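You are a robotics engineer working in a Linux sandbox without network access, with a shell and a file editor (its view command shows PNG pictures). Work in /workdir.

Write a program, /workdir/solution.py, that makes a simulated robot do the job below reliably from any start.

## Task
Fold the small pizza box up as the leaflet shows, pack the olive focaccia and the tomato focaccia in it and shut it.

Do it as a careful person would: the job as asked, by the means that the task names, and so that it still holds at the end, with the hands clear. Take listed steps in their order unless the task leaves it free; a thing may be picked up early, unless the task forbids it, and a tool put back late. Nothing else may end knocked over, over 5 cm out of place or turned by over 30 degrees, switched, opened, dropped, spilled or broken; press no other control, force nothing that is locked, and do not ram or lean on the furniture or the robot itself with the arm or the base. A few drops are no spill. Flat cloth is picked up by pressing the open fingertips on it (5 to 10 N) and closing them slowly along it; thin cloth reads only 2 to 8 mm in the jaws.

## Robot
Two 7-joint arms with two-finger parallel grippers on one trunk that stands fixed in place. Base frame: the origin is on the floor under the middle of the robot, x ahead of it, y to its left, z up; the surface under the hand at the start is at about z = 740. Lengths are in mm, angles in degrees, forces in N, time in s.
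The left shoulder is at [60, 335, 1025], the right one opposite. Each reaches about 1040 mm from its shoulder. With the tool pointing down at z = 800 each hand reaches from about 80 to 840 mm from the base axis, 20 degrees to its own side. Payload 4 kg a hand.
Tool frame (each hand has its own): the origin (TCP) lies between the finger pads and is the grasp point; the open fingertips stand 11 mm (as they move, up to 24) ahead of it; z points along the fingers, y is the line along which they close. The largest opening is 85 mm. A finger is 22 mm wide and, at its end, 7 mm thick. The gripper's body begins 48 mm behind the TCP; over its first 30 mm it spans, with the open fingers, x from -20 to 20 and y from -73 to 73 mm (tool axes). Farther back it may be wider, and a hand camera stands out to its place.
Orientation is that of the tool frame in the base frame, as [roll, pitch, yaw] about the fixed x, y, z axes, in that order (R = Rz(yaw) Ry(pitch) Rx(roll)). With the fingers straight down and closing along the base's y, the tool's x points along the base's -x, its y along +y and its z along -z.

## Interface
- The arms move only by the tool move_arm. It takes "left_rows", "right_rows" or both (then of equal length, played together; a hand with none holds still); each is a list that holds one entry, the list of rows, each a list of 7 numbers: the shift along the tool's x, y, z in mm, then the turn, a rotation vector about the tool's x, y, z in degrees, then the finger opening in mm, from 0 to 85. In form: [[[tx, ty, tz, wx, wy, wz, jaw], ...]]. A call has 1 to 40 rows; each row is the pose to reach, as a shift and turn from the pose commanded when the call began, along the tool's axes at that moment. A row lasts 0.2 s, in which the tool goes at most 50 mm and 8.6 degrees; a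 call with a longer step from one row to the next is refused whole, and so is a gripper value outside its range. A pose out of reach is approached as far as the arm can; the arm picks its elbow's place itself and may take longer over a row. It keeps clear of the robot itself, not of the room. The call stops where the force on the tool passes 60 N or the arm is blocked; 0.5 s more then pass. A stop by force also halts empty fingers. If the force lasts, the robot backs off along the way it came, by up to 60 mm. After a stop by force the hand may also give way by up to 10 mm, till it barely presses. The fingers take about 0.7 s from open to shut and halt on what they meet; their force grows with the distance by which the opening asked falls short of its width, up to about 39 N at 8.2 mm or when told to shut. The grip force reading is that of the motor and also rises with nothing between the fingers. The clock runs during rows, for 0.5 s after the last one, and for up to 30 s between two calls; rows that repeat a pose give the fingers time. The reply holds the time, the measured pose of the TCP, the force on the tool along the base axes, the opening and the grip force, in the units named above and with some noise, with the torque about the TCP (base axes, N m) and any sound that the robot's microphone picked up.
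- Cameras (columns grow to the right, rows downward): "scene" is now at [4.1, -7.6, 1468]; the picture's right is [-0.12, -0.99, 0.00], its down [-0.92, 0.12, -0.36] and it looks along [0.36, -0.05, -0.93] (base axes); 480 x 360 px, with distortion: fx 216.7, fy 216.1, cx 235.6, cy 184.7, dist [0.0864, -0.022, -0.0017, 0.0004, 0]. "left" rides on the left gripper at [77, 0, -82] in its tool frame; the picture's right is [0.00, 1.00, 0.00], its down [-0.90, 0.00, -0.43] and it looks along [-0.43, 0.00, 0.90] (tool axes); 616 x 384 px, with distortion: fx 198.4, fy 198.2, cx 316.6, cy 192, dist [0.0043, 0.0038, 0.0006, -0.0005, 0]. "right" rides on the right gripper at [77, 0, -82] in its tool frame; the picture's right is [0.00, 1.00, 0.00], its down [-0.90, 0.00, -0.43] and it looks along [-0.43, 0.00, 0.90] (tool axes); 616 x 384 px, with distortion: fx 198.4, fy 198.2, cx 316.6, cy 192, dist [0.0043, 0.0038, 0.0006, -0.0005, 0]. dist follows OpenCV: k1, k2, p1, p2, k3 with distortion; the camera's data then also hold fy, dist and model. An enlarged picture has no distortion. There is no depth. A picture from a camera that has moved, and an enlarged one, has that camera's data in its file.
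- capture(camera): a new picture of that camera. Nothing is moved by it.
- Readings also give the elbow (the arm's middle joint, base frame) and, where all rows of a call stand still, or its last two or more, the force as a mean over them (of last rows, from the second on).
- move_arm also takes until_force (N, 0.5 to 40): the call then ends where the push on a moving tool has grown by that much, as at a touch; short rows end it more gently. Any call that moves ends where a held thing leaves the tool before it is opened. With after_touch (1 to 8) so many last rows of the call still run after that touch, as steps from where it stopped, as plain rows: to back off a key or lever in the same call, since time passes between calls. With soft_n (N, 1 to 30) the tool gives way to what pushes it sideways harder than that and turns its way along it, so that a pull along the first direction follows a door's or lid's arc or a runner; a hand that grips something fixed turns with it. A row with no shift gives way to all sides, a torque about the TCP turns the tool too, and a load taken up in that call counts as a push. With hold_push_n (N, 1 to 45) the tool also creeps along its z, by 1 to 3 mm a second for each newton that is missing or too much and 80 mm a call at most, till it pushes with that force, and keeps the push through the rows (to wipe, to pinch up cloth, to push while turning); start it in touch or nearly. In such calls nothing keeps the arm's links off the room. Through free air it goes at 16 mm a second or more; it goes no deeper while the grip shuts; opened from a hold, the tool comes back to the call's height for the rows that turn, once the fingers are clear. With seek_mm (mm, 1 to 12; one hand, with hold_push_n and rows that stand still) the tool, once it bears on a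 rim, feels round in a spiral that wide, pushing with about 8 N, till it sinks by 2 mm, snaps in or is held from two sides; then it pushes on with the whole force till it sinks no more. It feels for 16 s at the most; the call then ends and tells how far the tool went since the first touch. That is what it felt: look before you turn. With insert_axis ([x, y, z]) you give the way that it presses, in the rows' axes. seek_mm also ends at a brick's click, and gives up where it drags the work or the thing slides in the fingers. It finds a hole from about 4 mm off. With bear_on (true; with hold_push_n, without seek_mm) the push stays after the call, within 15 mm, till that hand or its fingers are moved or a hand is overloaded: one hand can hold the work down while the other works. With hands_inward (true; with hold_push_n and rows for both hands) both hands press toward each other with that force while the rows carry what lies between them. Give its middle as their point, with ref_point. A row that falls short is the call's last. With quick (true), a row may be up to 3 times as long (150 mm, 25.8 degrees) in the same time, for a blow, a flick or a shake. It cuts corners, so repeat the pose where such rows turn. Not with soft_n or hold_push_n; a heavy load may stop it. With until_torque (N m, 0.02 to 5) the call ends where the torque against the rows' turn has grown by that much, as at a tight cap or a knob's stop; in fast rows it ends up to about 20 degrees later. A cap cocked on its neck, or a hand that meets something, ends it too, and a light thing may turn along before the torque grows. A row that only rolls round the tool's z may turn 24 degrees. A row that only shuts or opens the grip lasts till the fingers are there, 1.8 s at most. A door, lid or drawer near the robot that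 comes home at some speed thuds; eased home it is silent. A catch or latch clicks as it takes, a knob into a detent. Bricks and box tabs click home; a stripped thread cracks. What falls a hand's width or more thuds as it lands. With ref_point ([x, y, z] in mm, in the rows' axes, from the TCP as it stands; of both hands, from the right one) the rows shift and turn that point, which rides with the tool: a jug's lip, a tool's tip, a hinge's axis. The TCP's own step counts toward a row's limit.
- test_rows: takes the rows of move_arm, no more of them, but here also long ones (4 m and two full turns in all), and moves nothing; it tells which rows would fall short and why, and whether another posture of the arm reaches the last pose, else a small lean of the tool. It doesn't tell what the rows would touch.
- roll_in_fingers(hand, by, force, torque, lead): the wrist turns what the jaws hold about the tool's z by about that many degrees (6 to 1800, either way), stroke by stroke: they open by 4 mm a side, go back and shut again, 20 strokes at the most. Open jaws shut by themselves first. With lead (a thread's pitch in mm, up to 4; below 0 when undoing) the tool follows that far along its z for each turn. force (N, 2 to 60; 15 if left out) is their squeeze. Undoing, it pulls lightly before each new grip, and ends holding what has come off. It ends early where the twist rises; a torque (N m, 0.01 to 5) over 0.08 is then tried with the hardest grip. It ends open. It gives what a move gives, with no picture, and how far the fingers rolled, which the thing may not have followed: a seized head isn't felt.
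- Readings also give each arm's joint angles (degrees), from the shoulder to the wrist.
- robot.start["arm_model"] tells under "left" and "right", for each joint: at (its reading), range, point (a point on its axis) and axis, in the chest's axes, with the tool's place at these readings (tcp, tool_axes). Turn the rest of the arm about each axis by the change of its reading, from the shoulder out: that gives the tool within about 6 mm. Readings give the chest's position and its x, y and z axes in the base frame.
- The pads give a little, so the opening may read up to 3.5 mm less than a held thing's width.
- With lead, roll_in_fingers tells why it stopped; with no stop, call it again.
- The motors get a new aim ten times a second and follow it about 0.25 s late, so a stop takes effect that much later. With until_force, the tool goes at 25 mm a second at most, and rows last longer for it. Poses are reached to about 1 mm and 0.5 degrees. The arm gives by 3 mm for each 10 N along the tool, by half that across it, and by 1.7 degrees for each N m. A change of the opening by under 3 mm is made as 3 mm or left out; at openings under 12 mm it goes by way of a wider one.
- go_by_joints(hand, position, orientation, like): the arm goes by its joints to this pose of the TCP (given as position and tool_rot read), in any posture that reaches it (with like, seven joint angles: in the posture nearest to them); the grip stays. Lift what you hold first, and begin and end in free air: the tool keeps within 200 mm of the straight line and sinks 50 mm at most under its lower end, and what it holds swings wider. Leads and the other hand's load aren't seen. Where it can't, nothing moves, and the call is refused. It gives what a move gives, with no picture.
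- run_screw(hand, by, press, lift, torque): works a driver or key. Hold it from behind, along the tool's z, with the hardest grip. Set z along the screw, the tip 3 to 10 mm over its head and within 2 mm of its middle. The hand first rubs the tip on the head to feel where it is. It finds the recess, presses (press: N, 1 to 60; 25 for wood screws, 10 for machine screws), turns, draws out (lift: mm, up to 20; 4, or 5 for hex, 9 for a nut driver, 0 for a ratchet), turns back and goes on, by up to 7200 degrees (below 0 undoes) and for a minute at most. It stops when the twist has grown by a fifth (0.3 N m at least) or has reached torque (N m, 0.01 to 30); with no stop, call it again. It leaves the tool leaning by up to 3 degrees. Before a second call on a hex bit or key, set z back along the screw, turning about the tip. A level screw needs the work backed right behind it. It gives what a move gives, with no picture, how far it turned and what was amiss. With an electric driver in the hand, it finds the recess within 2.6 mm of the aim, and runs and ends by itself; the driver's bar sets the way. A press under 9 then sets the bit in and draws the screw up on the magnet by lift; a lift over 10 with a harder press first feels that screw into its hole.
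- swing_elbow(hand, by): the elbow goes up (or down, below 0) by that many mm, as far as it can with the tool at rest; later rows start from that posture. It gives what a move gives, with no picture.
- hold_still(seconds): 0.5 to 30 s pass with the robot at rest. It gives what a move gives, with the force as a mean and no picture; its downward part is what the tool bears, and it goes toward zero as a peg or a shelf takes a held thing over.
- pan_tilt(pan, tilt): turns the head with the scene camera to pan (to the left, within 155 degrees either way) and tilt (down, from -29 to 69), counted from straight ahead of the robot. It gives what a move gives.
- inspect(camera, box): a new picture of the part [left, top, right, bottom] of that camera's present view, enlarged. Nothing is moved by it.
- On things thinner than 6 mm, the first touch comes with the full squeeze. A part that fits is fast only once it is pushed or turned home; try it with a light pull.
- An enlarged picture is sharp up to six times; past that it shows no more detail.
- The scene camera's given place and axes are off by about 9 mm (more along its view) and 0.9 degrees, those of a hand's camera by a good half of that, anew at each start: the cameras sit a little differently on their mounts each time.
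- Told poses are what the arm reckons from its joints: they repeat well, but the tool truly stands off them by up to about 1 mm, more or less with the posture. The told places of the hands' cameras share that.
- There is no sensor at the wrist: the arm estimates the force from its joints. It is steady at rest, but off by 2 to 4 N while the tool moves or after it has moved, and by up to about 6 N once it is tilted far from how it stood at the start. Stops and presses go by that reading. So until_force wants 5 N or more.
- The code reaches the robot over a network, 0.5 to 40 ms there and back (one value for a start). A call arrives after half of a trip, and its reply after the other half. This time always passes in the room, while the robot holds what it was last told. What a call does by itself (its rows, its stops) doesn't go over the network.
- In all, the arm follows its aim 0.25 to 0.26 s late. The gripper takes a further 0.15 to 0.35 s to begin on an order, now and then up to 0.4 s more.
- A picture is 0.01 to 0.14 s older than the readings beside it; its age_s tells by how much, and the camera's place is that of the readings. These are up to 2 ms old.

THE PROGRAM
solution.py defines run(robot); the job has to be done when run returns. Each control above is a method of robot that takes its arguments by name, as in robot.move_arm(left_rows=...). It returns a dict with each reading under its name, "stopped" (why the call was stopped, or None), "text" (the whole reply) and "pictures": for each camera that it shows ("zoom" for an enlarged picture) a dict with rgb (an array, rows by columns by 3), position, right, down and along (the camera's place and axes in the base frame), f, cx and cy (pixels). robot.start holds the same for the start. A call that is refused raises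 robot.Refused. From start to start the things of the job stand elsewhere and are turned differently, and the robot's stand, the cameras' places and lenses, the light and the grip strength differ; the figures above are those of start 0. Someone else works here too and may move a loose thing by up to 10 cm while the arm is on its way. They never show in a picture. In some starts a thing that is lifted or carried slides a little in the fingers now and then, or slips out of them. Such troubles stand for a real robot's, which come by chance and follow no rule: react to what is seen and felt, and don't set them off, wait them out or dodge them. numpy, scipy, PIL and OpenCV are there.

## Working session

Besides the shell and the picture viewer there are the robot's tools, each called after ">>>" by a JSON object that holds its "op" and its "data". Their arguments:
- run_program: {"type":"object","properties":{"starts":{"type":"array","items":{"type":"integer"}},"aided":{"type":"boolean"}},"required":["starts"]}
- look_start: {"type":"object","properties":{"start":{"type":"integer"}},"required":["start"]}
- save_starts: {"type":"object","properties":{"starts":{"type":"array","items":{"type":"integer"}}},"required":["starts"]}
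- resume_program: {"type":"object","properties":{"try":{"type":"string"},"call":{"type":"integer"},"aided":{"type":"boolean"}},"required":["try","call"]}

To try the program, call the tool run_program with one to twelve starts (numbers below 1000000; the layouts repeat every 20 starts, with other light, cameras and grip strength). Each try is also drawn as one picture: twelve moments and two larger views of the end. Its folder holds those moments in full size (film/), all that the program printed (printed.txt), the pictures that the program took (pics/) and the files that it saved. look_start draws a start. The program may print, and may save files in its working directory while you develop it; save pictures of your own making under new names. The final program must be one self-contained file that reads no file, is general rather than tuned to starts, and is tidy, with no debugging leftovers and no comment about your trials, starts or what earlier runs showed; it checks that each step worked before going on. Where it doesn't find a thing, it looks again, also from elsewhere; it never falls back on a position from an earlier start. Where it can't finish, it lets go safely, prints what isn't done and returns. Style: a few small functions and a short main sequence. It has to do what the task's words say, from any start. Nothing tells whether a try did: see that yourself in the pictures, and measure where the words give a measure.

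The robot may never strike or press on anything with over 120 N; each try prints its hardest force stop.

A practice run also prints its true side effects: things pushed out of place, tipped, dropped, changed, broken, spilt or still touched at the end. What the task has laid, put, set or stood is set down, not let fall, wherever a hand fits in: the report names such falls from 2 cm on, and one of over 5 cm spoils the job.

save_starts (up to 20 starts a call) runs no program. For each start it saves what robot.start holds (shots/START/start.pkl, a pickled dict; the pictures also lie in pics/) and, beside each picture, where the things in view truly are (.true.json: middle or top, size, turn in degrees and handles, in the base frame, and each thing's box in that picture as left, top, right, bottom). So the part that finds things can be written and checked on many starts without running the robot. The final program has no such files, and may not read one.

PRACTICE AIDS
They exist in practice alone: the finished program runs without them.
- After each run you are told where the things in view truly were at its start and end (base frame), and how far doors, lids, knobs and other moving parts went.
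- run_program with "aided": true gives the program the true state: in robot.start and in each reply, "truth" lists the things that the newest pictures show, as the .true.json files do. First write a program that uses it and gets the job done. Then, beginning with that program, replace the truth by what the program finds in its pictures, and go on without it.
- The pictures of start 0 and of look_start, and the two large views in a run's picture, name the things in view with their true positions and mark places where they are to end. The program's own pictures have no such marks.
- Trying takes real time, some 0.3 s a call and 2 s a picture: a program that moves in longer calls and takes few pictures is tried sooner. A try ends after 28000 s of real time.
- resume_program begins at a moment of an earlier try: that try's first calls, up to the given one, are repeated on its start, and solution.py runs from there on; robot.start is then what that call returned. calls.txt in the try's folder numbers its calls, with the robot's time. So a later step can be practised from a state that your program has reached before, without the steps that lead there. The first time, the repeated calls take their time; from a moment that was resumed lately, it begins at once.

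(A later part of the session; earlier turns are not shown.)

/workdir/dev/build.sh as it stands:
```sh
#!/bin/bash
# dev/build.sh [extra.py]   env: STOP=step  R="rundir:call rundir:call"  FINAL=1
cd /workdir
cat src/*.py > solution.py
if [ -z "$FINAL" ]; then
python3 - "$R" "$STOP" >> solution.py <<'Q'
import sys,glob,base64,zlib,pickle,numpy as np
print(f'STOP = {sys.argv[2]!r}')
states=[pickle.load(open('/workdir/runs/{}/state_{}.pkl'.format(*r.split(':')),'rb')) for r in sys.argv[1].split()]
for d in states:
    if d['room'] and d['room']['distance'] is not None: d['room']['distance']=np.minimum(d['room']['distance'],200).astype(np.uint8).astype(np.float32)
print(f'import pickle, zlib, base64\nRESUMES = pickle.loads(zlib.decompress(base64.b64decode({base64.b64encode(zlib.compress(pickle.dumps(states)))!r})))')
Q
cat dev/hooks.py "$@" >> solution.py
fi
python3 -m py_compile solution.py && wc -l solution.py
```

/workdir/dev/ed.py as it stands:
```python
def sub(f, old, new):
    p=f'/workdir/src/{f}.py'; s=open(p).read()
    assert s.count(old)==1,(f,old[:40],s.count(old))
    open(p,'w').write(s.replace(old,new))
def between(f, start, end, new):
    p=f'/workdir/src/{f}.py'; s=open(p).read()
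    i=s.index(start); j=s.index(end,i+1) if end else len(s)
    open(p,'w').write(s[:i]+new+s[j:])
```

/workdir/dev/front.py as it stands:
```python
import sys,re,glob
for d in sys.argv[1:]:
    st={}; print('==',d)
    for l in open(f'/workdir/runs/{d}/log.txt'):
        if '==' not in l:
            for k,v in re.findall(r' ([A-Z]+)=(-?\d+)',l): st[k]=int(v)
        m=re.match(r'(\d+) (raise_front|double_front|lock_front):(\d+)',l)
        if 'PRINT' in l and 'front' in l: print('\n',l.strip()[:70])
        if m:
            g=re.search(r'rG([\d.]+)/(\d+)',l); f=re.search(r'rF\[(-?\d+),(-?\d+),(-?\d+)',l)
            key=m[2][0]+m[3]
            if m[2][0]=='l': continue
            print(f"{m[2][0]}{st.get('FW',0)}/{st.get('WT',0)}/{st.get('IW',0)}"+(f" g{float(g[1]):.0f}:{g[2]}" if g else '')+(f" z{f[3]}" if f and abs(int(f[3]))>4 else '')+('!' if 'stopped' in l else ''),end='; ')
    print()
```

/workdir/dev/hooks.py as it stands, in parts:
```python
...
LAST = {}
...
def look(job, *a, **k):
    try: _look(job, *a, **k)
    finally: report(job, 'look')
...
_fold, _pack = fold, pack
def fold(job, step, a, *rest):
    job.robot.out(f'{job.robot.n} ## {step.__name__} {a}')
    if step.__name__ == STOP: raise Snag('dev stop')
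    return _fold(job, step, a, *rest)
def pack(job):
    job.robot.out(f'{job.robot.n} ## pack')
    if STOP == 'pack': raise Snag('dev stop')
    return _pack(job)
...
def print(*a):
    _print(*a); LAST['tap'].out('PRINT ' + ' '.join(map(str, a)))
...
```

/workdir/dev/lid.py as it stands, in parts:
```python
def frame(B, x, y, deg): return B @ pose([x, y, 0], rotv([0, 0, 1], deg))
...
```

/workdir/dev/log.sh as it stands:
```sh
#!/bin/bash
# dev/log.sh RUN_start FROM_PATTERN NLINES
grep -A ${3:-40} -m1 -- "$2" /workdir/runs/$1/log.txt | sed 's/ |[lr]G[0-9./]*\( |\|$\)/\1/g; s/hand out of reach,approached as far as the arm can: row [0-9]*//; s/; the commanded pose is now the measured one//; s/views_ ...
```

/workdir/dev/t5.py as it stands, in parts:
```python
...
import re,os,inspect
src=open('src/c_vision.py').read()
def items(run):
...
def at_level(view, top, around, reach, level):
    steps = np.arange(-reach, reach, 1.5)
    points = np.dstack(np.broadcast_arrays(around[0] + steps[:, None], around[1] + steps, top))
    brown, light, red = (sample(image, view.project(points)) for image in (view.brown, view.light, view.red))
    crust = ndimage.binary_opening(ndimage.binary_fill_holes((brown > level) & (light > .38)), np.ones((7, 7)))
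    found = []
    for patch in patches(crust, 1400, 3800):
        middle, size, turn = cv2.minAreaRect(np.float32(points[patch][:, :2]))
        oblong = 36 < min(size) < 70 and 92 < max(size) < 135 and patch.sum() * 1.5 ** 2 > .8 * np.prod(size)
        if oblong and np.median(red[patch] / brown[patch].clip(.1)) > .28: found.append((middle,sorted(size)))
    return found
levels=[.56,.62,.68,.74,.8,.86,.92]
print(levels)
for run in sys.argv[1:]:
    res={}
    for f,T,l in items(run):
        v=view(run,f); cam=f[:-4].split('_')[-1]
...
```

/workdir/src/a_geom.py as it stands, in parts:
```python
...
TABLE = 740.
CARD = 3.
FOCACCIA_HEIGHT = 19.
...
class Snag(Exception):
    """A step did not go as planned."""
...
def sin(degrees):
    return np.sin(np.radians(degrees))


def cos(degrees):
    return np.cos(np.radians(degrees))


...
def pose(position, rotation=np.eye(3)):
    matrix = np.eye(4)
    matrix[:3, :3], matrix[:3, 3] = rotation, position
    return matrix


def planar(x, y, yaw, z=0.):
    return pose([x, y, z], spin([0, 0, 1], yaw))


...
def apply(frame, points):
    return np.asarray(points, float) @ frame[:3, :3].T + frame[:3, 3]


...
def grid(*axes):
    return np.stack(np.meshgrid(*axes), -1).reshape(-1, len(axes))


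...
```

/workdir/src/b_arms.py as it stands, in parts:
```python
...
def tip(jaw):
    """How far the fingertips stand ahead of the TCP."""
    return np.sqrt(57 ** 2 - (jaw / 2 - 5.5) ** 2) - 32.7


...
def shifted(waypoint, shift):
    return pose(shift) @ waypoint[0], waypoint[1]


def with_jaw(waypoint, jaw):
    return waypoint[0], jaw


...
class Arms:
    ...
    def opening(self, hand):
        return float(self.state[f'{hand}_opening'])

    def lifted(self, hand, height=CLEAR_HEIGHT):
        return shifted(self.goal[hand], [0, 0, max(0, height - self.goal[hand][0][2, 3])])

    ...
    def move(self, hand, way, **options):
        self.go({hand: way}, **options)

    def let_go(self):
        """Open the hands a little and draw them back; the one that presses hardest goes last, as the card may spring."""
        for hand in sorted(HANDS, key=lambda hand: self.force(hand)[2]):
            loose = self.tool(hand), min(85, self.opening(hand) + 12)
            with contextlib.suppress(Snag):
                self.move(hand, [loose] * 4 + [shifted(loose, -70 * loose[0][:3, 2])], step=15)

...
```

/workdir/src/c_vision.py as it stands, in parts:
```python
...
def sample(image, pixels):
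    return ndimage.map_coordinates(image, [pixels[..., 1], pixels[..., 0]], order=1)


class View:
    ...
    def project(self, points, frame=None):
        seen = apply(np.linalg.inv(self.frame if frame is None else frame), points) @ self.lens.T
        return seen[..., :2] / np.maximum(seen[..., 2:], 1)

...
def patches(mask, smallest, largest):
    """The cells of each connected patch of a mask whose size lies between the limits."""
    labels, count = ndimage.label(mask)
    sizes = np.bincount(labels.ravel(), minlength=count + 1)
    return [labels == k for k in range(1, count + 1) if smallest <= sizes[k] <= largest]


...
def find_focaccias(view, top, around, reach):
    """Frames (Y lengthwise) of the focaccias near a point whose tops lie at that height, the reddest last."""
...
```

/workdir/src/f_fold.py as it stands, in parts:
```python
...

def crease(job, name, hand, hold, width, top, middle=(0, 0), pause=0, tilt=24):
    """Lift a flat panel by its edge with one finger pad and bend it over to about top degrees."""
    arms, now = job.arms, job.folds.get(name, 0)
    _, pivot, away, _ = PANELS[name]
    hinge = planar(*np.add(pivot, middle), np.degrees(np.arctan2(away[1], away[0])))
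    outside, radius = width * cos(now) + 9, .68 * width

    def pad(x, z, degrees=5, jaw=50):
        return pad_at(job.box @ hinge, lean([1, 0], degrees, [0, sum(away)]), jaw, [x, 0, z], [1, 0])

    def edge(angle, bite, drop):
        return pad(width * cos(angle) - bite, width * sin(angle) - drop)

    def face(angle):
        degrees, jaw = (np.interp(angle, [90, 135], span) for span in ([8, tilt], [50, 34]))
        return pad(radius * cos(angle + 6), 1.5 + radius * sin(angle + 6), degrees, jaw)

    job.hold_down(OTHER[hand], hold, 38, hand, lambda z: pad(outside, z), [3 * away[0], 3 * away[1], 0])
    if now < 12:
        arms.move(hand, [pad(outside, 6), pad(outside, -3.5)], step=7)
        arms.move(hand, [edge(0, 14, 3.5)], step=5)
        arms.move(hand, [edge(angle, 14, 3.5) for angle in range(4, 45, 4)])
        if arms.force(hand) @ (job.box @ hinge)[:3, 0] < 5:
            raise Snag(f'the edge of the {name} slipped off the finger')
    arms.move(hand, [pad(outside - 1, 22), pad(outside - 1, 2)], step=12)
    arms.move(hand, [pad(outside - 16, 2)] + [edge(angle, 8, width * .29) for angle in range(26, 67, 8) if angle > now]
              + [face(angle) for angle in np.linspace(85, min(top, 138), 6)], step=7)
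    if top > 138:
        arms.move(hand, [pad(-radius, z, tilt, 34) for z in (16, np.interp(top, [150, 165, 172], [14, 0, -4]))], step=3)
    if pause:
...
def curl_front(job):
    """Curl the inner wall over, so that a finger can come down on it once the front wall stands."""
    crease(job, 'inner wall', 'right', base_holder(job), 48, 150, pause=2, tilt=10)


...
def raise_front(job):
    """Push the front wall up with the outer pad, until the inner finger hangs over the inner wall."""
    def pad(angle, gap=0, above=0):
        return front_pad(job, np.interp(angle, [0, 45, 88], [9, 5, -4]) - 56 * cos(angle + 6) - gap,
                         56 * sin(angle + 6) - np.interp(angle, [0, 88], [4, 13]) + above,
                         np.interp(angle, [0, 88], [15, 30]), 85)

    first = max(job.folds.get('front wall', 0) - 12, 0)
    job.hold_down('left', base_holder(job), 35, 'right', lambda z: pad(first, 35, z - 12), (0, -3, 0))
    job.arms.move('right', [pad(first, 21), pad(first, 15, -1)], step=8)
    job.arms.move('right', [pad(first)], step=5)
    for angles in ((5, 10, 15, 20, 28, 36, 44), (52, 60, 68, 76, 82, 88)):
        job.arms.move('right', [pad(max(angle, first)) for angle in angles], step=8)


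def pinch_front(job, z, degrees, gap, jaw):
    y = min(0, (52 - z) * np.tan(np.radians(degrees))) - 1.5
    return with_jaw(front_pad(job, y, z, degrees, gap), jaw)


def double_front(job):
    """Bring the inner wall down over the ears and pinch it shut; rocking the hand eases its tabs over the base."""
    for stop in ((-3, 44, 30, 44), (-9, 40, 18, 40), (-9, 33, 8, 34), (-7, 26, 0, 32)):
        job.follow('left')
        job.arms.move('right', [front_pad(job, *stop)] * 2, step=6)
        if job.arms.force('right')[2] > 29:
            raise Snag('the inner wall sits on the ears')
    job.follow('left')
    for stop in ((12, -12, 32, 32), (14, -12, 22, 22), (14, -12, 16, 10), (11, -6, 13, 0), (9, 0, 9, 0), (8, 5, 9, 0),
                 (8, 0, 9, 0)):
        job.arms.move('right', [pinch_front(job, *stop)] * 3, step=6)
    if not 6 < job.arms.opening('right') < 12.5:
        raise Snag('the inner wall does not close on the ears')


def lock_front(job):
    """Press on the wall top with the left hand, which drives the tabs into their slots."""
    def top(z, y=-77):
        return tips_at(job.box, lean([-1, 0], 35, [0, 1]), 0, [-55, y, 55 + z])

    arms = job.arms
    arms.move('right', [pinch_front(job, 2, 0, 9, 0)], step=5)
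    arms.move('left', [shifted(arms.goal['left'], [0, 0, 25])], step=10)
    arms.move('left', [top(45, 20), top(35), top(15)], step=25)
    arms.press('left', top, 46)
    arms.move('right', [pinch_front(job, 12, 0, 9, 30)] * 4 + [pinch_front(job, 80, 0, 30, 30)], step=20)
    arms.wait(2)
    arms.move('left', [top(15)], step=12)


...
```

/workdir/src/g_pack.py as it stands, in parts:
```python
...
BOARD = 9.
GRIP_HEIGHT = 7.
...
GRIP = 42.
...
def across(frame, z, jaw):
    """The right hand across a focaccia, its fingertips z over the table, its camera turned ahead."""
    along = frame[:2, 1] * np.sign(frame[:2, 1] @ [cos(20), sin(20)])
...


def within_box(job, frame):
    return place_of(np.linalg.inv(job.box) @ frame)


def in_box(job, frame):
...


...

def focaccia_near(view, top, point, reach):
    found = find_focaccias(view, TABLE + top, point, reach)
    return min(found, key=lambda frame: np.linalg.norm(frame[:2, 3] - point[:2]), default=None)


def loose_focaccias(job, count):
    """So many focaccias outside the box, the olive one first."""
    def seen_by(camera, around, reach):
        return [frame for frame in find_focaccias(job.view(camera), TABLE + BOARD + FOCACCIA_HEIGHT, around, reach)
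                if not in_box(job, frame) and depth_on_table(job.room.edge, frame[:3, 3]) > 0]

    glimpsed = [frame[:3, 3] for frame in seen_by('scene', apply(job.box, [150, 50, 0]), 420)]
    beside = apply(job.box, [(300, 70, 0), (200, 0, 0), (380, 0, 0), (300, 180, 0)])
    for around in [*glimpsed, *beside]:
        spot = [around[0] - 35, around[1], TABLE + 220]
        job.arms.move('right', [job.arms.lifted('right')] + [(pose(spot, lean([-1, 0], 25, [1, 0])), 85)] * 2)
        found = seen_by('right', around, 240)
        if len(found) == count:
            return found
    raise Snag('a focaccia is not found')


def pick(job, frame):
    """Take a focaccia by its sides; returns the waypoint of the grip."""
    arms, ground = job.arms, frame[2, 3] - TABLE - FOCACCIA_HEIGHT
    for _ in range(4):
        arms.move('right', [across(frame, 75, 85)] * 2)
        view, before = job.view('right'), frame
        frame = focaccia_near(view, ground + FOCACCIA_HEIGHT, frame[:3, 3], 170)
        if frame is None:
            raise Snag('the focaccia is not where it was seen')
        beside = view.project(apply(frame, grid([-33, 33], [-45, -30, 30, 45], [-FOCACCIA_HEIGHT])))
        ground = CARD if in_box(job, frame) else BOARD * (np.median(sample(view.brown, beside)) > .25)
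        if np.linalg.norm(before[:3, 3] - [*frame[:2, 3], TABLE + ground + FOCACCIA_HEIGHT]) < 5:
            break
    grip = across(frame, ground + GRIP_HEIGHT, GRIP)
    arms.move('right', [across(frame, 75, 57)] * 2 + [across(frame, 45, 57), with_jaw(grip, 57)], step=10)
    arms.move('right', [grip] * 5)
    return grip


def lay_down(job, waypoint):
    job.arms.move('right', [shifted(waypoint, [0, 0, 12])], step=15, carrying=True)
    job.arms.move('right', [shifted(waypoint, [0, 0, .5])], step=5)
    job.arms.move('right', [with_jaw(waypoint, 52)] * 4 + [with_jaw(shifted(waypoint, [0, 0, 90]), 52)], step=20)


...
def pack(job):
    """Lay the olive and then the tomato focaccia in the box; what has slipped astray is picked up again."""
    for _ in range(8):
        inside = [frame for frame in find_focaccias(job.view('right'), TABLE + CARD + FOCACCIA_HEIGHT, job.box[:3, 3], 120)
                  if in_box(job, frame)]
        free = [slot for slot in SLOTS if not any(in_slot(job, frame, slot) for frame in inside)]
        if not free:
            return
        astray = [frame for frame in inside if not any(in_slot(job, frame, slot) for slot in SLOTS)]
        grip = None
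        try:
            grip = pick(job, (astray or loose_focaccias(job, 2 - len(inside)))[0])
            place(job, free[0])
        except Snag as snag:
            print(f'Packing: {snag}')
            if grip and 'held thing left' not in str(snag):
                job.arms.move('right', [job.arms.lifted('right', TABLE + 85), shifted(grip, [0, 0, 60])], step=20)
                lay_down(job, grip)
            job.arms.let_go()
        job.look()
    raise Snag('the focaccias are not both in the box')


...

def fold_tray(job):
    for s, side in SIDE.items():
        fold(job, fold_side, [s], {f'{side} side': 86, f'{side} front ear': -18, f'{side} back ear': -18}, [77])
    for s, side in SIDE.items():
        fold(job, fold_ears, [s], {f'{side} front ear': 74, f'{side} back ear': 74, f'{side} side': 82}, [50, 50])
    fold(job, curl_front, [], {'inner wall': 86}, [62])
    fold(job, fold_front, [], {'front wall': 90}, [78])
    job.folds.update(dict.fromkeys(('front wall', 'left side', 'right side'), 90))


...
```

```bash
cd /workdir; cat > /tmp/e.py <<'E'
exec(open('dev/ed.py').read())
between('c_vision','    crust = ndimage.binary_opening',None,'''    found = []
    for shade in (.7, .8, .6):
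        crust = ndimage.binary_opening(ndimage.binary_fill_holes((brown > shade) & (light > .38)), np.ones((7, 7)))
        for patch in patches(crust, 1400, 3800):
            middle, size, turn = cv2.minAreaRect(np.float32(points[patch][:, :2]))
            oblong = 36 < min(size) < 70 and 92 < max(size) < 135 and patch.sum() * 1.5 ** 2 > .8 * np.prod(size)
            new = all(np.linalg.norm(frame[:2, 3] - middle) > 30 for _, frame in found)
            if oblong and new and np.median(red[patch] / brown[patch].clip(.1)) > .28:
                found.append((np.percentile(red[patch], 95), planar(*middle, turn + 90 * (size[0] > size[1]), top)))
    return [frame for _, frame in sorted(found, key=lambda pair: pair[0])]
''')
# edge lift stance
sub('f_fold','middle=(0, 0), pause=0, tilt=24):','middle=(0, 0), pause=0, tilt=24, stance=(5, 50)):')
sub('f_fold','''    def edge(angle, bite, drop):
        return pad(width * cos(angle) - bite, width * sin(angle) - drop)
''','''    def edge(angle, bite, drop, *stance):
        return pad(width * cos(angle) - bite, width * sin(angle) - drop, *stance)
''')
sub('f_fold','lambda z: pad(outside, z), [3','lambda z: pad(outside, z, *stance), [3')
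sub('f_fold','''[pad(outside, 6), pad(outside, -3.5)], step=7)
        arms.move(hand, [edge(0, 14, 3.5)], step=5)
        arms.move(hand, [edge(angle, 14, 3.5) for''','''[pad(outside, z, *stance) for z in (6, -3.5)], step=7)
        arms.move(hand, [edge(0, 14, 3.5, *stance)], step=5)
        arms.move(hand, [edge(angle, 14, 3.5, *stance) for''')
sub('f_fold','48, 150, pause=2, tilt=10)','48, 150, pause=2, tilt=10, stance=(7, 76))')
# raise_front lower
sub('f_fold','np.interp(angle, [0, 88], [4, 13]) + above','np.interp(angle, [0, 44, 88], [10, 16, 13]) + above')
sub('f_fold','pad(first, 35, z - 12)','pad(first, 35, z - 6)')
sub('f_fold','[pad(first, 21), pad(first, 15, -1)]','[pad(first, 21, 6), pad(first, 15)]')
# ratchet
between('f_fold',"    if not 6 < job.arms.opening('right') < 12.5:","\n\ndef lock_front",'''    for _ in range(4):
        if job.arms.opening('right') < 12.5:
            break
        for stop in ((10, -14, 20, 0), (13, 8, 16, 0), (11, 0, 9, 0)):
            job.arms.move('right', [pinch_front(job, *stop)] * 3, step=6)
    if not 6 < job.arms.opening('right') < 12.5:
        raise Snag('the inner wall does not close on the ears')
''')
between('g_pack','def focaccia_near','def loose_focaccias','''def focaccias_near(view, top, point, reach):
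    """The focaccias round a point, the nearest first; none unless one lies about there."""
    def distance(frame):
        return np.linalg.norm(frame[:2, 3] - point[:2])

    found = sorted(find_focaccias(view, TABLE + top, point, reach), key=distance)
    return found if found and distance(found[0]) < 35 else []


''')
between('g_pack','def pick','def lay_down','''def shove_aside(job, frame, others):
    """Push away, by its upper edge, a focaccia that leaves a finger no room beside this one; tells whether one did."""
    top = frame[2, 3] - TABLE - tip(GRIP) + tip(72)
    for s, other in itertools.product((-1, 1), others):
        if np.all(abs(apply(np.linalg.inv(other) @ frame, [s * 36, 0, 0])[:2]) < [32, 70]):
            job.arms.move('right', [across(frame @ planar(s * x, 0, 0), top + z, 72)
                                    for x, z in ((-11, 30), (-11, 30), (-11, 6), (-11, -4), (4, -4), (0, 20))], step=7)
            return True
    return False


def pick(job, frame):
    """Take a focaccia by its sides; returns the waypoint of the grip."""
    arms, ground = job.arms, frame[2, 3] - TABLE - FOCACCIA_HEIGHT
    for _ in range(4):
        arms.move('right', [across(frame, 75, 85)] * 2)
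        view, before = job.view('right'), frame[:3, 3]
        frame, *others = focaccias_near(view, ground + FOCACCIA_HEIGHT, before, 170) or [None]
        if frame is None:
            raise Snag('the focaccia is not where it was seen')
        beside = view.project(apply(frame, grid([-33, 33], [-45, -30, 30, 45], [-FOCACCIA_HEIGHT])))
        ground = CARD if in_box(job, frame) else BOARD * (np.median(sample(view.brown, beside)) > .25)
        settled = np.linalg.norm(before - [*frame[:2, 3], TABLE + ground + FOCACCIA_HEIGHT]) < 5
        if settled and (in_box(job, frame) or not shove_aside(job, frame, others)):
            break
    grip = across(frame, ground + GRIP_HEIGHT, GRIP)
    arms.move('right', [across(frame, 75, 57)] * 2 + [across(frame, 45, 57), with_jaw(grip, 57)], step=10)
    arms.move('right', [grip] * 5)
    return grip


''')
between('g_pack','def lay_down','def pack','''def lay_down(job, way):
    """Carry the focaccia along a way and set it down at the end of it."""
    job.arms.move('right', way[:-1] + [shifted(way[-1], [0, 0, 15])], step=30, carrying=True)
    job.arms.move('right', [shifted(way[-1], [0, 0, .5])], step=5)
    job.arms.move('right', [with_jaw(way[-1], 52)] * 4 + [with_jaw(shifted(way[-1], [0, 0, 90]), 52)], step=20)


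def place(job, slot):
    """Carry the held focaccia low to the box, see how it sits in the fingers and lift it over the side."""
    arms, target = job.arms, job.box @ planar(*slot, 0)
    outside = job.box @ planar(min(160, within_box(job, arms.tool('right'))[0]), slot[1], 0)
    arms.move('right', [arms.lifted('right', TABLE + 45 + tip(GRIP))], step=10, carrying=True)
    arms.move('right', [across(outside, 45, GRIP)] * 2, step=25, turn=6, carrying=True)
    tool = arms.tool('right')[:3, 3]
    for held in focaccias_near(job.view('right'), 45 + FOCACCIA_HEIGHT - GRIP_HEIGHT, tool, 90)[:1]:
        target = pose([*(tool - held[:3, 3])[:2], 0]) @ target
    lay_down(job, [across(frame, z, GRIP) for frame, z in ((outside, 68), (target, 68), (target, 68),
                                                           (target, CARD + GRIP_HEIGHT))])


''')
sub('g_pack','''                job.arms.move('right', [job.arms.lifted('right', TABLE + 85), shifted(grip, [0, 0, 60])], step=20)
                lay_down(job, grip)
''','''                lay_down(job, [job.arms.lifted('right', TABLE + 85), shifted(grip, [0, 0, 60]), grip])
''')
between('g_pack','def fold(job','def fold_tray','''def fold(job, step, arguments, usual, least, by_feel=False):
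    """Repeat a step until its creases, which it brings to about the usual angles, are seen at the least ones.

    A step whose result is partly hidden, and so judged by feel, must also have run without a snag.
    """
    for _ in range(4):
        felt_right = True
        try:
            step(job, *arguments)
        except Snag as snag:
            print(f'{step.__name__}: {snag}')
            job.arms.let_go()
            felt_right = not by_feel
        job.look(usual)
        if felt_right and all(job.folds[name] >= angle for name, angle in zip(usual, least)):
            return
    raise Snag(f'{step.__name__} did not take')


''')
sub('g_pack',"{'front wall': 90}, [78])","{'front wall': 90}, [78], by_feel=True)")
E
python3 /tmp/e.py
sed -i 's/^def fold(job, step, a, \*rest):/def fold(job, step, a, *rest, **k):/; s/return _fold(job, step, a, \*rest)/return _fold(job, step, a, *rest, **k)/; s/    robot.n = RESUME\[.n.\] + 1/    robot.n = RESUME["n"] + 1; LAST["n"] = RESUME["n"]/' dev/hooks.py
cat > dev/x2.py <<'E'
def main(job):
    n = LAST['n']
    try:
        if n in (98,): fold(job, curl_front, [], {'inner wall': 86}, [62])
        if n in (98, 166, 133, 136): fold(job, fold_front, [], {'front wall': 90}, [78], by_feel=True)
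        if n > 250: pack(job)
    except Snag as snag:
        job.arms.let_go(); print(f'Not done: {snag}')
E
grep -n "## pack\|## fold_front" runs/048_start26/log.txt; ls runs/048_start26 | grep state | tr '\n' ' '
```

```text
131:136 ## fold_front []
269:277 ## pack
state_100.pkl state_118.pkl state_136.pkl state_15.pkl state_171.pkl state_181.pkl state_201.pkl state_221.pkl state_239.pkl state_24.pkl state_260.pkl state_277.pkl state_299.pkl state_319.pkl state_352.pkl state_44.pkl state_64.pkl state_83.pkl 
```

```bash
cd /workdir; R="048_start36:166 048_start21:98 048_start35:274 048_start26:277" dev/build.sh dev/x2.py
```

```text
1288 solution.py
```

>>> {"op": "resume_program", "data": {"try": "048_start36", "call": 166, "aided": true}}

```text
start 36: the program ran to its end; ended at 379 s after 39 calls; force stops 0; side effects: none; picture: runs/049_start36/film.png
truly, at the start (base frame, mm): small pizza box middle [493.0, 309.0, 741.0], turned -87.0 degrees; olive focaccia middle [479.0, -7.0, 758.0], turned 106.0 degrees; small pizza box inside top [495.0, 310.0, 743.0], turned -87.0 degrees; tomato focaccia middle [453.0, 73.0, 758.0], turned 110.0 degrees; small pizza box left side middle [488.0, 423.0, 741.0], turned to 0.0 degrees (shut 90.0, open 0.0); small pizza box left front ear middle [381.0, 418.0, 741.0], turned to -0.0 degrees (shut 90.0, open 0.0); small pizza box front wall middle [387.0, 305.0, 741.0], turned to -0.0 degrees (shut 90.0, open 0.0); small pizza box left back ear middle [594.0, 428.0, 741.0], turned to 0.0 degrees (shut 90.0, open 0.0); small pizza box wall top middle [359.0, 303.0, 741.0], turned to -0.0 degrees (shut 90.0, open 0.0); small pizza box back wall middle [600.0, 314.0, 741.0], turned to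 -0.0 degrees (shut 90.0, open 0.0); small pizza box inner wall middle [332.0, 302.0, 741.0], turned to 0.0 degrees (shut 90.0, open 0.0); small pizza box right side middle [499.0, 196.0, 741.0], turned to 0.0 degrees (shut 90.0, open 0.0); small yellow t-shirt middle [648.0, -310.0, 772.0], its own corners (two of the hem, then the upper outer ends) [[569.0, -315.0, 741.0], [641.0, -307.0, 741.0], [697.0, -409.0, 741.0], [593.0, -234.0, 741.0]], the middle of its top edge [732.0, -333.0, 745.0], 21% lying open; small pizza box right front ear middle [391.0, 191.0, 741.0], turned to -0.0 degrees (shut 90.0, open 0.0); small pizza box left lid wing middle [699.0, 422.0, 741.0], turned to 0.0 degrees (shut 90.0, open 0.0); small pizza box right back ear middle [604.0, 201.0, 741.0], turned to 0.0 degrees (shut 90.0, open 0.0)
truly, at the end (base frame, mm): small pizza box middle [442.0, 317.0, 742.0], turned -101.0 degrees; olive focaccia middle [479.0, -7.0, 758.0], turned 106.0 degrees; small pizza box inside top [443.0, 317.0, 743.0], turned -101.0 degrees; tomato focaccia middle [453.0, 73.0, 758.0], turned 110.0 degrees; small pizza box left side middle [458.0, 405.0, 766.0], turned to 89.5 degrees (shut 90.0, open 0.0); small pizza box right back ear middle [514.0, 240.0, 766.0], turned to 75.6 degrees (shut 90.0, open 0.0); small pizza box left back ear middle [538.0, 363.0, 766.0], turned to 73.4 degrees (shut 90.0, open 0.0); small pizza box right side middle [425.0, 229.0, 766.0], turned to 89.5 degrees (shut 90.0, open 0.0); small pizza box wall top middle [364.0, 331.0, 790.0], turned to 92.7 degrees (shut 90.0, open 0.0); small pizza box right lid wing middle [630.0, 177.0, 742.0], turned to 0.0 degrees (shut 90.0, open 0.0); focaccia board middle [466.0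, 33.0, 744.0], turned 108.0 degrees; small pizza box back wall middle [546.0, 298.0, 742.0], turned to -0.1 degrees (shut 90.0, open 0.0); small pizza box inner wall middle [368.0, 331.0, 766.0], turned to 86.5 degrees (shut 90.0, open 0.0); small pizza box front wall middle [361.0, 332.0, 766.0], turned to 89.4 degrees (shut 90.0, open 0.0); small pizza box right front ear middle [354.0, 273.0, 766.0], turned to 89.6 degrees (shut 90.0, open 0.0); small pizza box left lid wing middle [667.0, 380.0, 742.0], turned to 0.0 degrees (shut 90.0, open 0.0)
truly, parts that move: small pizza box left side turns from 90 (shut) to 0 (open) degrees: 0 at the start, 0 to 145.8 on the way, 89.5 at the end; small pizza box left front ear turns from 90 (shut) to 0 (open) degrees: -0 at the start, -27.9 to 144.6 on the way, 89.6 at the end; small pizza box front wall turns from 90 (shut) to 0 (open) degrees: -0 at the start, -0 to 90.5 on the way, 89.4 at the end; small pizza box left back ear turns from 90 (shut) to 0 (open) degrees: 0 at the start, -27.8 to 144.8 on the way, 73.4 at the end; small pizza box wall top turns from 90 (shut) to 0 (open) degrees: -0 at the start, -0 to 135.5 on the way, 92.7 at the end; small pizza box back wall turns from 90 (shut) to 0 (open) degrees: -0 at the start, -0.3 to 0.1 on the way, -0.1 at the end; small pizza box inner wall turns from 90 (shut) to 0 (open) degrees: 0 at the start, 0 to 107.5 on the way, 86.5 at the end; small pizza box right side turns from 90 (shut) to 0 (open) degrees: 0 at the start, 0 to 145.5 on the way, 89.5 at the end
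```

>>> {"op": "resume_program", "data": {"try": "048_start35", "call": 274, "aided": true}}

```text
start 35: the program ran to its end; ended at 598 s after 42 calls; force stops 0; side effects: none; picture: runs/050_start35/film.png
truly, at the start (base frame, mm): small pizza box middle [499.0, 70.0, 741.0], turned -122.0 degrees; olive focaccia middle [399.0, -223.0, 758.0], turned -20.0 degrees; small pizza box inside top [500.0, 69.0, 743.0], turned -122.0 degrees; tomato focaccia middle [478.0, -249.0, 758.0], turned -16.0 degrees; small pizza box front wall middle [409.0, 127.0, 741.0], turned to -0.0 degrees (shut 90.0, open 0.0); focaccia board middle [439.0, -236.0, 744.0], turned -18.0 degrees; small pizza box wall top middle [386.0, 142.0, 741.0], turned to -0.0 degrees (shut 90.0, open 0.0); small pizza box inner wall middle [362.0, 157.0, 741.0], turned to 0.0 degrees (shut 90.0, open 0.0); small pizza box right front ear middle [347.0, 32.0, 741.0], turned to -0.0 degrees (shut 90.0, open 0.0); small pizza box right side middle [438.0, -26.0, 741.0], turned to 0.0 degrees (shut 90.0, open 0.0); small pizza box left front ear middle [469.0, 223.0, 741.0], turned to -0.0 degrees (shut 90.0, open 0.0); small pizza box left side middle [560.0, 166.0, 741.0], turned to 0.0 degrees (shut 90.0, open 0.0); small pizza box back wall middle [588.0, 13.0, 741.0], turned to -0.0 degrees (shut 90.0, open 0.0); small pizza box right back ear middle [527.0, -82.0, 741.0], turned to 0.0 degrees (shut 90.0, open 0.0); small pizza box right lid wing middle [621.0, -130.0, 741.0], turned to 0.0 degrees (shut 90.0, open 0.0); small pizza box left back ear middle [649.0, 109.0, 741.0], turned to 0.0 degrees (shut 90.0, open 0.0)
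truly, at the end (base frame, mm): small pizza box middle [366.0, 42.0, 741.0], turned -89.0 degrees; olive focaccia middle [367.0, 78.0, 752.0], turned -89.0 degrees; small pizza box inside top [368.0, 42.0, 743.0], turned -89.0 degrees; tomato focaccia middle [368.0, 14.0, 752.0], turned -90.0 degrees; small pizza box left lid wing middle [533.0, 127.0, 839.0], turned to 99.3 degrees (shut 90.0, open 0.0); small pizza box right lid wing middle [536.0, -36.0, 839.0], turned to 99.2 degrees (shut 90.0, open 0.0); small pizza box left back ear middle [441.0, 105.0, 766.0], turned to 94.4 degrees (shut 90.0, open 0.0); small pizza box right back ear middle [443.0, -18.0, 766.0], turned to 95.7 degrees (shut 90.0, open 0.0); small pizza box right side middle [368.0, -47.0, 766.0], turned to 89.1 degrees (shut 90.0, open 0.0); small pizza box left side middle [365.0, 131.0, 766.0], turned to 89.2 degrees (shut 90.0, open 0.0); small pizza box lid middle [544.0, 45.0, 823.0], turned to -0.1 degrees (shut 90.0, open 0.0); small pizza box lid flap middle [603.0, 46.0, 892.0], turned to 47.8 degrees (shut 90.0, open 0.0); small pizza box back wall middle [467.0, 44.0, 758.0], turned to 40.4 degrees (shut 90.0, open 0.0); focaccia board middle [439.0, -236.0, 744.0], turned -18.0 degrees; small pizza box right front ear middle [289.0, -19.0, 766.0], turned to 89.6 degrees (shut 90.0, open 0.0); small pizza box left front ear middle [287.0, 101.0, 766.0], turned to 89.6 degrees (shut 90.0, open 0.0)
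truly, parts that move: small pizza box front wall turns from 90 (shut) to 0 (open) degrees: -0 at the start, -0 to 90.7 on the way, 89.4 at the end; small pizza box wall top turns from 90 (shut) to 0 (open) degrees: -0 at the start, -0 to 89.5 on the way, 85.9 at the end; small pizza box inner wall turns from 90 (shut) to 0 (open) degrees: 0 at the start, 0 to 147.1 on the way, 93.3 at the end; small pizza box right front ear turns from 90 (shut) to 0 (open) degrees: -0 at the start, -36.6 to 144.7 on the way, 89.6 at the end; small pizza box right side turns from 90 (shut) to 0 (open) degrees: 0 at the start, 0 to 148.1 on the way, 89.1 at the end; small pizza box left front ear turns from 90 (shut) to 0 (open) degrees: -0 at the start, -48.6 to 148.3 on the way, 89.6 at the end; small pizza box left side turns from 90 (shut) to 0 (open) degrees: 0 at the start, 0 to 151.5 on the way, 89.2 at the end; small pizza box back wall turns from 90 (shut) to 0 (open) degrees: -0 at the start, -0.3 to 90.7 on the way, 40.4 at the end
```

```bash
cd /workdir; ls runs | tail -3
```

```text
048_start37
049_start36
050_start35
```

```bash
cd /workdir; python3 dev/front.py 049_start36; dev/log.sh 049_start36 "## fold_front" 60 | grep -E "lock_front|press|==|TEXT"; grep -A70 "## pack" runs/050_start35/log.txt | grep -E "pick|place|lay_down|PRINT|let_go|foc" | cut -c1-150
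```

```text
== 049_start36
r1/75/6 g85:1 z6; r0/83/6 z5; r33/81/6 g85:1; r86/63/5 g85:1; d80/71/6 g44:1!; d79/72/6; d73/92/10 g39:1; d74/86/24 g37:12 z16; d79/46/82 g33:6 z22; d89/80/88!; d89/80/87 g32:2; d89/76/93 g26:9; d90/73/108 g16:16; d90/74/106 g12:18; d90/75/105 g9:20; d90/76/103 g12:18; d90/80/100 g10:20; 
171 press:296 box=(440,316,741,-101) |lF[-3,1,19]
172 press:300  |lF[0,0,30]
173 press:300  |lF[-1,1,34]
178 double_front:861 FW=80 IW=6 LBE=73 LFE=94 LS=80 RFE=94 RS=80 box=(446,315,741,-100) WT=71 |lF[-1,0,7] |rG44.1/1 TEXT stopped in row 6 (right hand): the held thing lef
183 double_front:867 FW=89 IW=88 LFE=90 RFE=90 box=(445,315,741,-100) WT=80 E[31,60] |lF[-3,1,7] TEXT stopped in row 4 (right hand): the held thing left the tool
190 double_front:867 IW=100 WT=80 |lF[-3,-1,42] |rF[5,1,2] |rG9.8/20 TEXT heard: click,click
191 lock_front:883  |lF[-3,-1,42] |rF[4,-3,10]
192 lock_front:884 box=(442,317,742,-101) |rG9.4/20 TEXT stopped in row 3 (left hand): the held thing left the tool
193 lock_front:884  |rF[1,0,9]
194 lock_front:885 box=(442,317,741,-101) E[47,50] |lF[-1,-1,-3] |rF[1,0,8]
195 press:296 WT=81 |lF[0,2,10] |rF[1,0,9]
196 press:300 IW=91 box=(442,317,742,-101) WT=90 |lF[0,2,43] |rF[2,1,7]
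197 press:300 IW=90 |lF[1,2,46] |rF[1,1,6]
198 lock_front:887 IW=88 WT=92 |lF[1,2,46]
199 lock_front:888 IW=87 LS=90 RS=90 WT=93 |lF[0,2,46]
200 lock_front:889 FW=89 IW=86 |lF[-2,0,-4]
205 == look t=379 box=[441.7,316.4,-100.3] err=[0.7,-0.2,0.7] RBE=79/76 LBE=78/73 IW=90/86 share=0.99
278 foc []
279 foc [[386.3,-220.3,159.8],[467.4,-247.1,162.8]]
280 loose_focaccias:993 BW=40 board=(439,-236,744,-18) LBE=94 LFE=90 LLW=99 LS=89 LF=48 olive=(399,-223,758,-20) RBE=96 RFE=90 RLW=99 RS=89 box=(366,4
281 foc [[397.8,-224.3,158.8],[248.3,-273.6,180.0],[475.7,-250.4,163.3]]
282 pick:1015 IW=93 E[52,40]
283 foc [[399.8,-221.9,159.1],[277.3,-340.3,177.5],[477.5,-247.5,163.6]]
284 pick:1026 
285 pick:1027 olive=(399,-224,758,-21) |rG41.6/4
286 place:1042 olive=(400,-223,788,-21) |rG41.6/4
287 place:1043 FW=89 olive=(369,-117,787,-89) E[52,25] |rG41.6/4
288 foc [[370.5,-120.4,90.0]]
289 lay_down:1033 olive=(366,78,767,-89) |rG41.6/4
290 lay_down:1034 olive=(366,78,753,-89) |rG41.6/4
291 lay_down:1035 olive=(367,78,752,-89)
297 foc [[367.7,74.1,90.0]]
298 foc [[358.5,77.3,90.0],[467.4,-246.6,163.0]]
299 loose_focaccias:993  E[52,4]
300 foc [[477.7,-250.2,163.3]]
301 pick:1015  E[52,38]
302 foc [[479.8,-248.1,163.3]]
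303 pick:1026 
304 pick:1027 tomat=(480,-250,758,-17) |rF[0,1,3] |rG43.0/2
305 place:1042 tomat=(480,-250,787,-17) |rG42.7/2
306 place:1043 tomat=(368,-117,788,-90) E[52,19] |rG42.7/2
307 foc [[368.5,-120.6,90.0]]
308 lay_down:1033 tomat=(367,14,768,-90) |rG42.7/2
309 lay_down:1034 tomat=(368,14,753,-90) |rG42.7/2
310 lay_down:1035 tomat=(368,14,752,-90)
316 foc [[367.6,74.8,90.0],[368.4,13.3,90.0]]
```

```bash
cd /workdir; cp solution.py /tmp/keep.py; cat > solution.py <<'E'
def run(robot):
    robot.hold_still(seconds=.5)
E
```

```text
(no output)
```

>>> {"op": "resume_program", "data": {"try": "048_start35", "call": 316, "aided": true}}

```text
start 35: the program ran to its end; ended at 602 s after 1 calls; force stops 0; side effects: focaccia broken; picture: runs/051_start35/film.png
truly, at the start (base frame, mm): small pizza box middle [499.0, 70.0, 741.0], turned -122.0 degrees; olive focaccia middle [399.0, -223.0, 758.0], turned -20.0 degrees; small pizza box inside top [500.0, 69.0, 743.0], turned -122.0 degrees; tomato focaccia middle [478.0, -249.0, 758.0], turned -16.0 degrees; small pizza box front wall middle [409.0, 127.0, 741.0], turned to -0.0 degrees (shut 90.0, open 0.0); focaccia board middle [439.0, -236.0, 744.0], turned -18.0 degrees; small pizza box wall top middle [386.0, 142.0, 741.0], turned to -0.0 degrees (shut 90.0, open 0.0); small pizza box inner wall middle [362.0, 157.0, 741.0], turned to 0.0 degrees (shut 90.0, open 0.0); small pizza box right front ear middle [347.0, 32.0, 741.0], turned to -0.0 degrees (shut 90.0, open 0.0); small pizza box right side middle [438.0, -26.0, 741.0], turned to 0.0 degrees (shut 90.0, open 0.0); small pizza box left front ear middle [469.0, 223.0, 741.0], turned to -0.0 degrees (shut 90.0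, open 0.0); small pizza box left side middle [560.0, 166.0, 741.0], turned to 0.0 degrees (shut 90.0, open 0.0); small pizza box back wall middle [588.0, 13.0, 741.0], turned to -0.0 degrees (shut 90.0, open 0.0); small pizza box right back ear middle [527.0, -82.0, 741.0], turned to 0.0 degrees (shut 90.0, open 0.0); small pizza box right lid wing middle [621.0, -130.0, 741.0], turned to 0.0 degrees (shut 90.0, open 0.0); small pizza box left back ear middle [649.0, 109.0, 741.0], turned to 0.0 degrees (shut 90.0, open 0.0)
truly, at the end (base frame, mm): small pizza box middle [366.0, 42.0, 741.0], turned -89.0 degrees; olive focaccia middle [366.0, 78.0, 752.0], turned -90.0 degrees; small pizza box inside top [368.0, 42.0, 743.0], turned -89.0 degrees; tomato focaccia middle [367.0, 10.0, 752.0], turned -89.0 degrees; small pizza box left lid wing middle [533.0, 127.0, 839.0], turned to 99.3 degrees (shut 90.0, open 0.0); small pizza box right lid wing middle [536.0, -36.0, 839.0], turned to 99.2 degrees (shut 90.0, open 0.0); small pizza box left back ear middle [441.0, 105.0, 766.0], turned to 94.4 degrees (shut 90.0, open 0.0); small pizza box right back ear middle [443.0, -18.0, 766.0], turned to 95.7 degrees (shut 90.0, open 0.0); small pizza box right side middle [368.0, -47.0, 766.0], turned to 89.2 degrees (shut 90.0, open 0.0); small pizza box left side middle [365.0, 131.0, 766.0], turned to 89.2 degrees (shut 90.0, open 0.0); small pizza box lid middle [544.0, 45.0, 823.0], turned to -0.1 degrees (shut 90.0, open 0.0); small pizza box lid flap middle [603.0, 46.0, 892.0], turned to 47.8 degrees (shut 90.0, open 0.0); small pizza box back wall middle [467.0, 44.0, 758.0], turned to 40.4 degrees (shut 90.0, open 0.0); focaccia board middle [439.0, -236.0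, 744.0], turned -18.0 degrees; small pizza box right front ear middle [289.0, -19.0, 766.0], turned to 89.6 degrees (shut 90.0, open 0.0); small pizza box wall top middle [288.0, 41.0, 791.0], turned to 85.9 degrees (shut 90.0, open 0.0)
truly, parts that move: small pizza box front wall turns from 90 (shut) to 0 (open) degrees: -0 at the start, -0 to 89.4 on the way, 89.4 at the end; small pizza box wall top turns from 90 (shut) to 0 (open) degrees: -0 at the start, -0 to 85.9 on the way, 85.9 at the end; small pizza box inner wall turns from 90 (shut) to 0 (open) degrees: 0 at the start, 0 to 93.3 on the way, 93.3 at the end; small pizza box right front ear turns from 90 (shut) to 0 (open) degrees: -0 at the start, -0 to 89.6 on the way, 89.6 at the end; small pizza box right side turns from 90 (shut) to 0 (open) degrees: 0 at the start, 0 to 89.2 on the way, 89.2 at the end; small pizza box left front ear turns from 90 (shut) to 0 (open) degrees: -0 at the start, -0 to -0 on the way, -0 at the end; small pizza box left side turns from 90 (shut) to 0 (open) degrees: 0 at the start, 0 to 89.2 on the way, 89.2 at the end; small pizza box back wall turns from 90 (shut) to 0 (open) degrees: -0 at the start, -0 to 40.4 on the way, 40.4 at the end
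```

>>> {"op": "resume_program", "data": {"try": "048_start35", "call": 282, "aided": false}}

```text
start 35: the program ran to its end; ended at 554 s after 1 calls; force stops 0; side effects: focaccia broken; focaccia is still touched; picture: runs/052_start35/film.png
truly, at the start (base frame, mm): small pizza box middle [499.0, 70.0, 741.0], turned -122.0 degrees; olive focaccia middle [399.0, -223.0, 758.0], turned -20.0 degrees; small pizza box inside top [500.0, 69.0, 743.0], turned -122.0 degrees; tomato focaccia middle [478.0, -249.0, 758.0], turned -16.0 degrees; small pizza box front wall middle [409.0, 127.0, 741.0], turned to -0.0 degrees (shut 90.0, open 0.0); focaccia board middle [439.0, -236.0, 744.0], turned -18.0 degrees; small pizza box wall top middle [386.0, 142.0, 741.0], turned to -0.0 degrees (shut 90.0, open 0.0); small pizza box inner wall middle [362.0, 157.0, 741.0], turned to 0.0 degrees (shut 90.0, open 0.0); small pizza box right front ear middle [347.0, 32.0, 741.0], turned to -0.0 degrees (shut 90.0, open 0.0); small pizza box right side middle [438.0, -26.0, 741.0], turned to 0.0 degrees (shut 90.0, open 0.0); small pizza box left front ear middle [469.0, 223.0, 741.0], turned to -0.0 degrees (shut 90.0, open 0.0); small pizza box left side middle [560.0, 166.0, 741.0], turned to 0.0 degrees (shut 90.0, open 0.0); small pizza box back wall middle [588.0, 13.0, 741.0], turned to -0.0 degrees (shut 90.0, open 0.0); small pizza box right back ear middle [527.0, -82.0, 741.0], turned to 0.0 degrees (shut 90.0, open 0.0); small pizza box right lid wing middle [621.0, -130.0, 741.0], turned to 0.0 degrees (shut 90.0, open 0.0); small pizza box left back ear middle [649.0, 109.0, 741.0], turned to 0.0 degrees (shut 90.0, open 0.0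)
truly, at the end (base frame, mm): small pizza box middle [366.0, 42.0, 741.0], turned -89.0 degrees; olive focaccia middle [399.0, -223.0, 758.0], turned -21.0 degrees; small pizza box inside top [368.0, 42.0, 743.0], turned -89.0 degrees; tomato focaccia middle [478.0, -249.0, 758.0], turned -16.0 degrees; focaccia board middle [439.0, -236.0, 744.0], turned -18.0 degrees; small pizza box left lid wing middle [533.0, 127.0, 839.0], turned to 99.3 degrees (shut 90.0, open 0.0); small pizza box right side middle [368.0, -47.0, 766.0], turned to 89.2 degrees (shut 90.0, open 0.0); small pizza box right back ear middle [443.0, -18.0, 766.0], turned to 95.7 degrees (shut 90.0, open 0.0); small pizza box left back ear middle [441.0, 105.0, 766.0], turned to 94.4 degrees (shut 90.0, open 0.0); small pizza box left side middle [365.0, 131.0, 766.0], turned to 89.2 degrees (shut 90.0, open 0.0); small pizza box lid middle [544.0, 45.0, 823.0], turned to -0.1 degrees (shut 90.0, open 0.0); small pizza box lid flap middle [603.0, 46.0, 892.0], turned to 47.8 degrees (shut 90.0, open 0.0); small pizza box right lid wing middle [536.0, -36.0, 839.0], turned to 99.2 degrees (shut 90.0, open 0.0); small pizza box back wall middle [467.0, 44.0, 758.0], turned to 40.4 degrees (shut 90.0, open 0.0); small pizza box wall top middle [288.0, 41.0, 791.0], turned to 85.9 degrees (shut 90.0, open 0.0); small pizza box inner wall middle [292.0, 41.0, 767.0], turned to 93.3 degrees (shut 90.0, open 0.0)
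truly, parts that move: small pizza box front wall turns from 90 (shut) to 0 (open) degrees: -0 at the start, -0 to -0 on the way, -0 at the end; small pizza box wall top turns from 90 (shut) to 0 (open) degrees: -0 at the start, -0 to 85.9 on the way, 85.9 at the end; small pizza box inner wall turns from 90 (shut) to 0 (open) degrees: 0 at the start, 0 to 93.3 on the way, 93.3 at the end; small pizza box right front ear turns from 90 (shut) to 0 (open) degrees: -0 at the start, -0 to 89.6 on the way, 89.6 at the end; small pizza box right side turns from 90 (shut) to 0 (open) degrees: 0 at the start, 0 to 89.2 on the way, 89.2 at the end; small pizza box left front ear turns from 90 (shut) to 0 (open) degrees: -0 at the start, -0 to -0 on the way, -0 at the end; small pizza box left side turns from 90 (shut) to 0 (open) degrees: 0 at the start, 0 to 89.2 on the way, 89.2 at the end; small pizza box back wall turns from 90 (shut) to 0 (open) degrees: -0 at the start, -0 to 40.4 on the way, 40.4 at the end
```

```bash
cd /workdir; cat > solution.py <<'E'
def run(robot):
    f = open('log.txt', 'w')
    def jaw(*js):
        r = robot.move_arm(right_rows=[[[0, 0, 0, 0, 0, 0, j] for j in js]])
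        return r
    def show(r): return f"{r['right_opening']:.1f}/{r['right_grasp_force']:.1f}" + ('!' if r['stopped'] else '')
    t = robot.start['time_s']
    for name, plan in (('A', [[42]]), ('B', [[48], [45], [42]]), ('C', [[43.5]]), ('D', [[54, 51, 48, 45, 42]])):
        for k in range(7):
            out = []
            for js in plan:
                r = jaw(*js); out.append(show(r) + f"({r['time_s'] - t:.1f}s)"); t = r['time_s']
            for _ in range(2):
                out.append(show(robot.hold_still(seconds=.5)))
            r = jaw(57); t = r['time_s']
            f.write(f"{name} {' '.join(out)} open {show(r)}\n"); f.flush()
E
```

```text
(no output)
```

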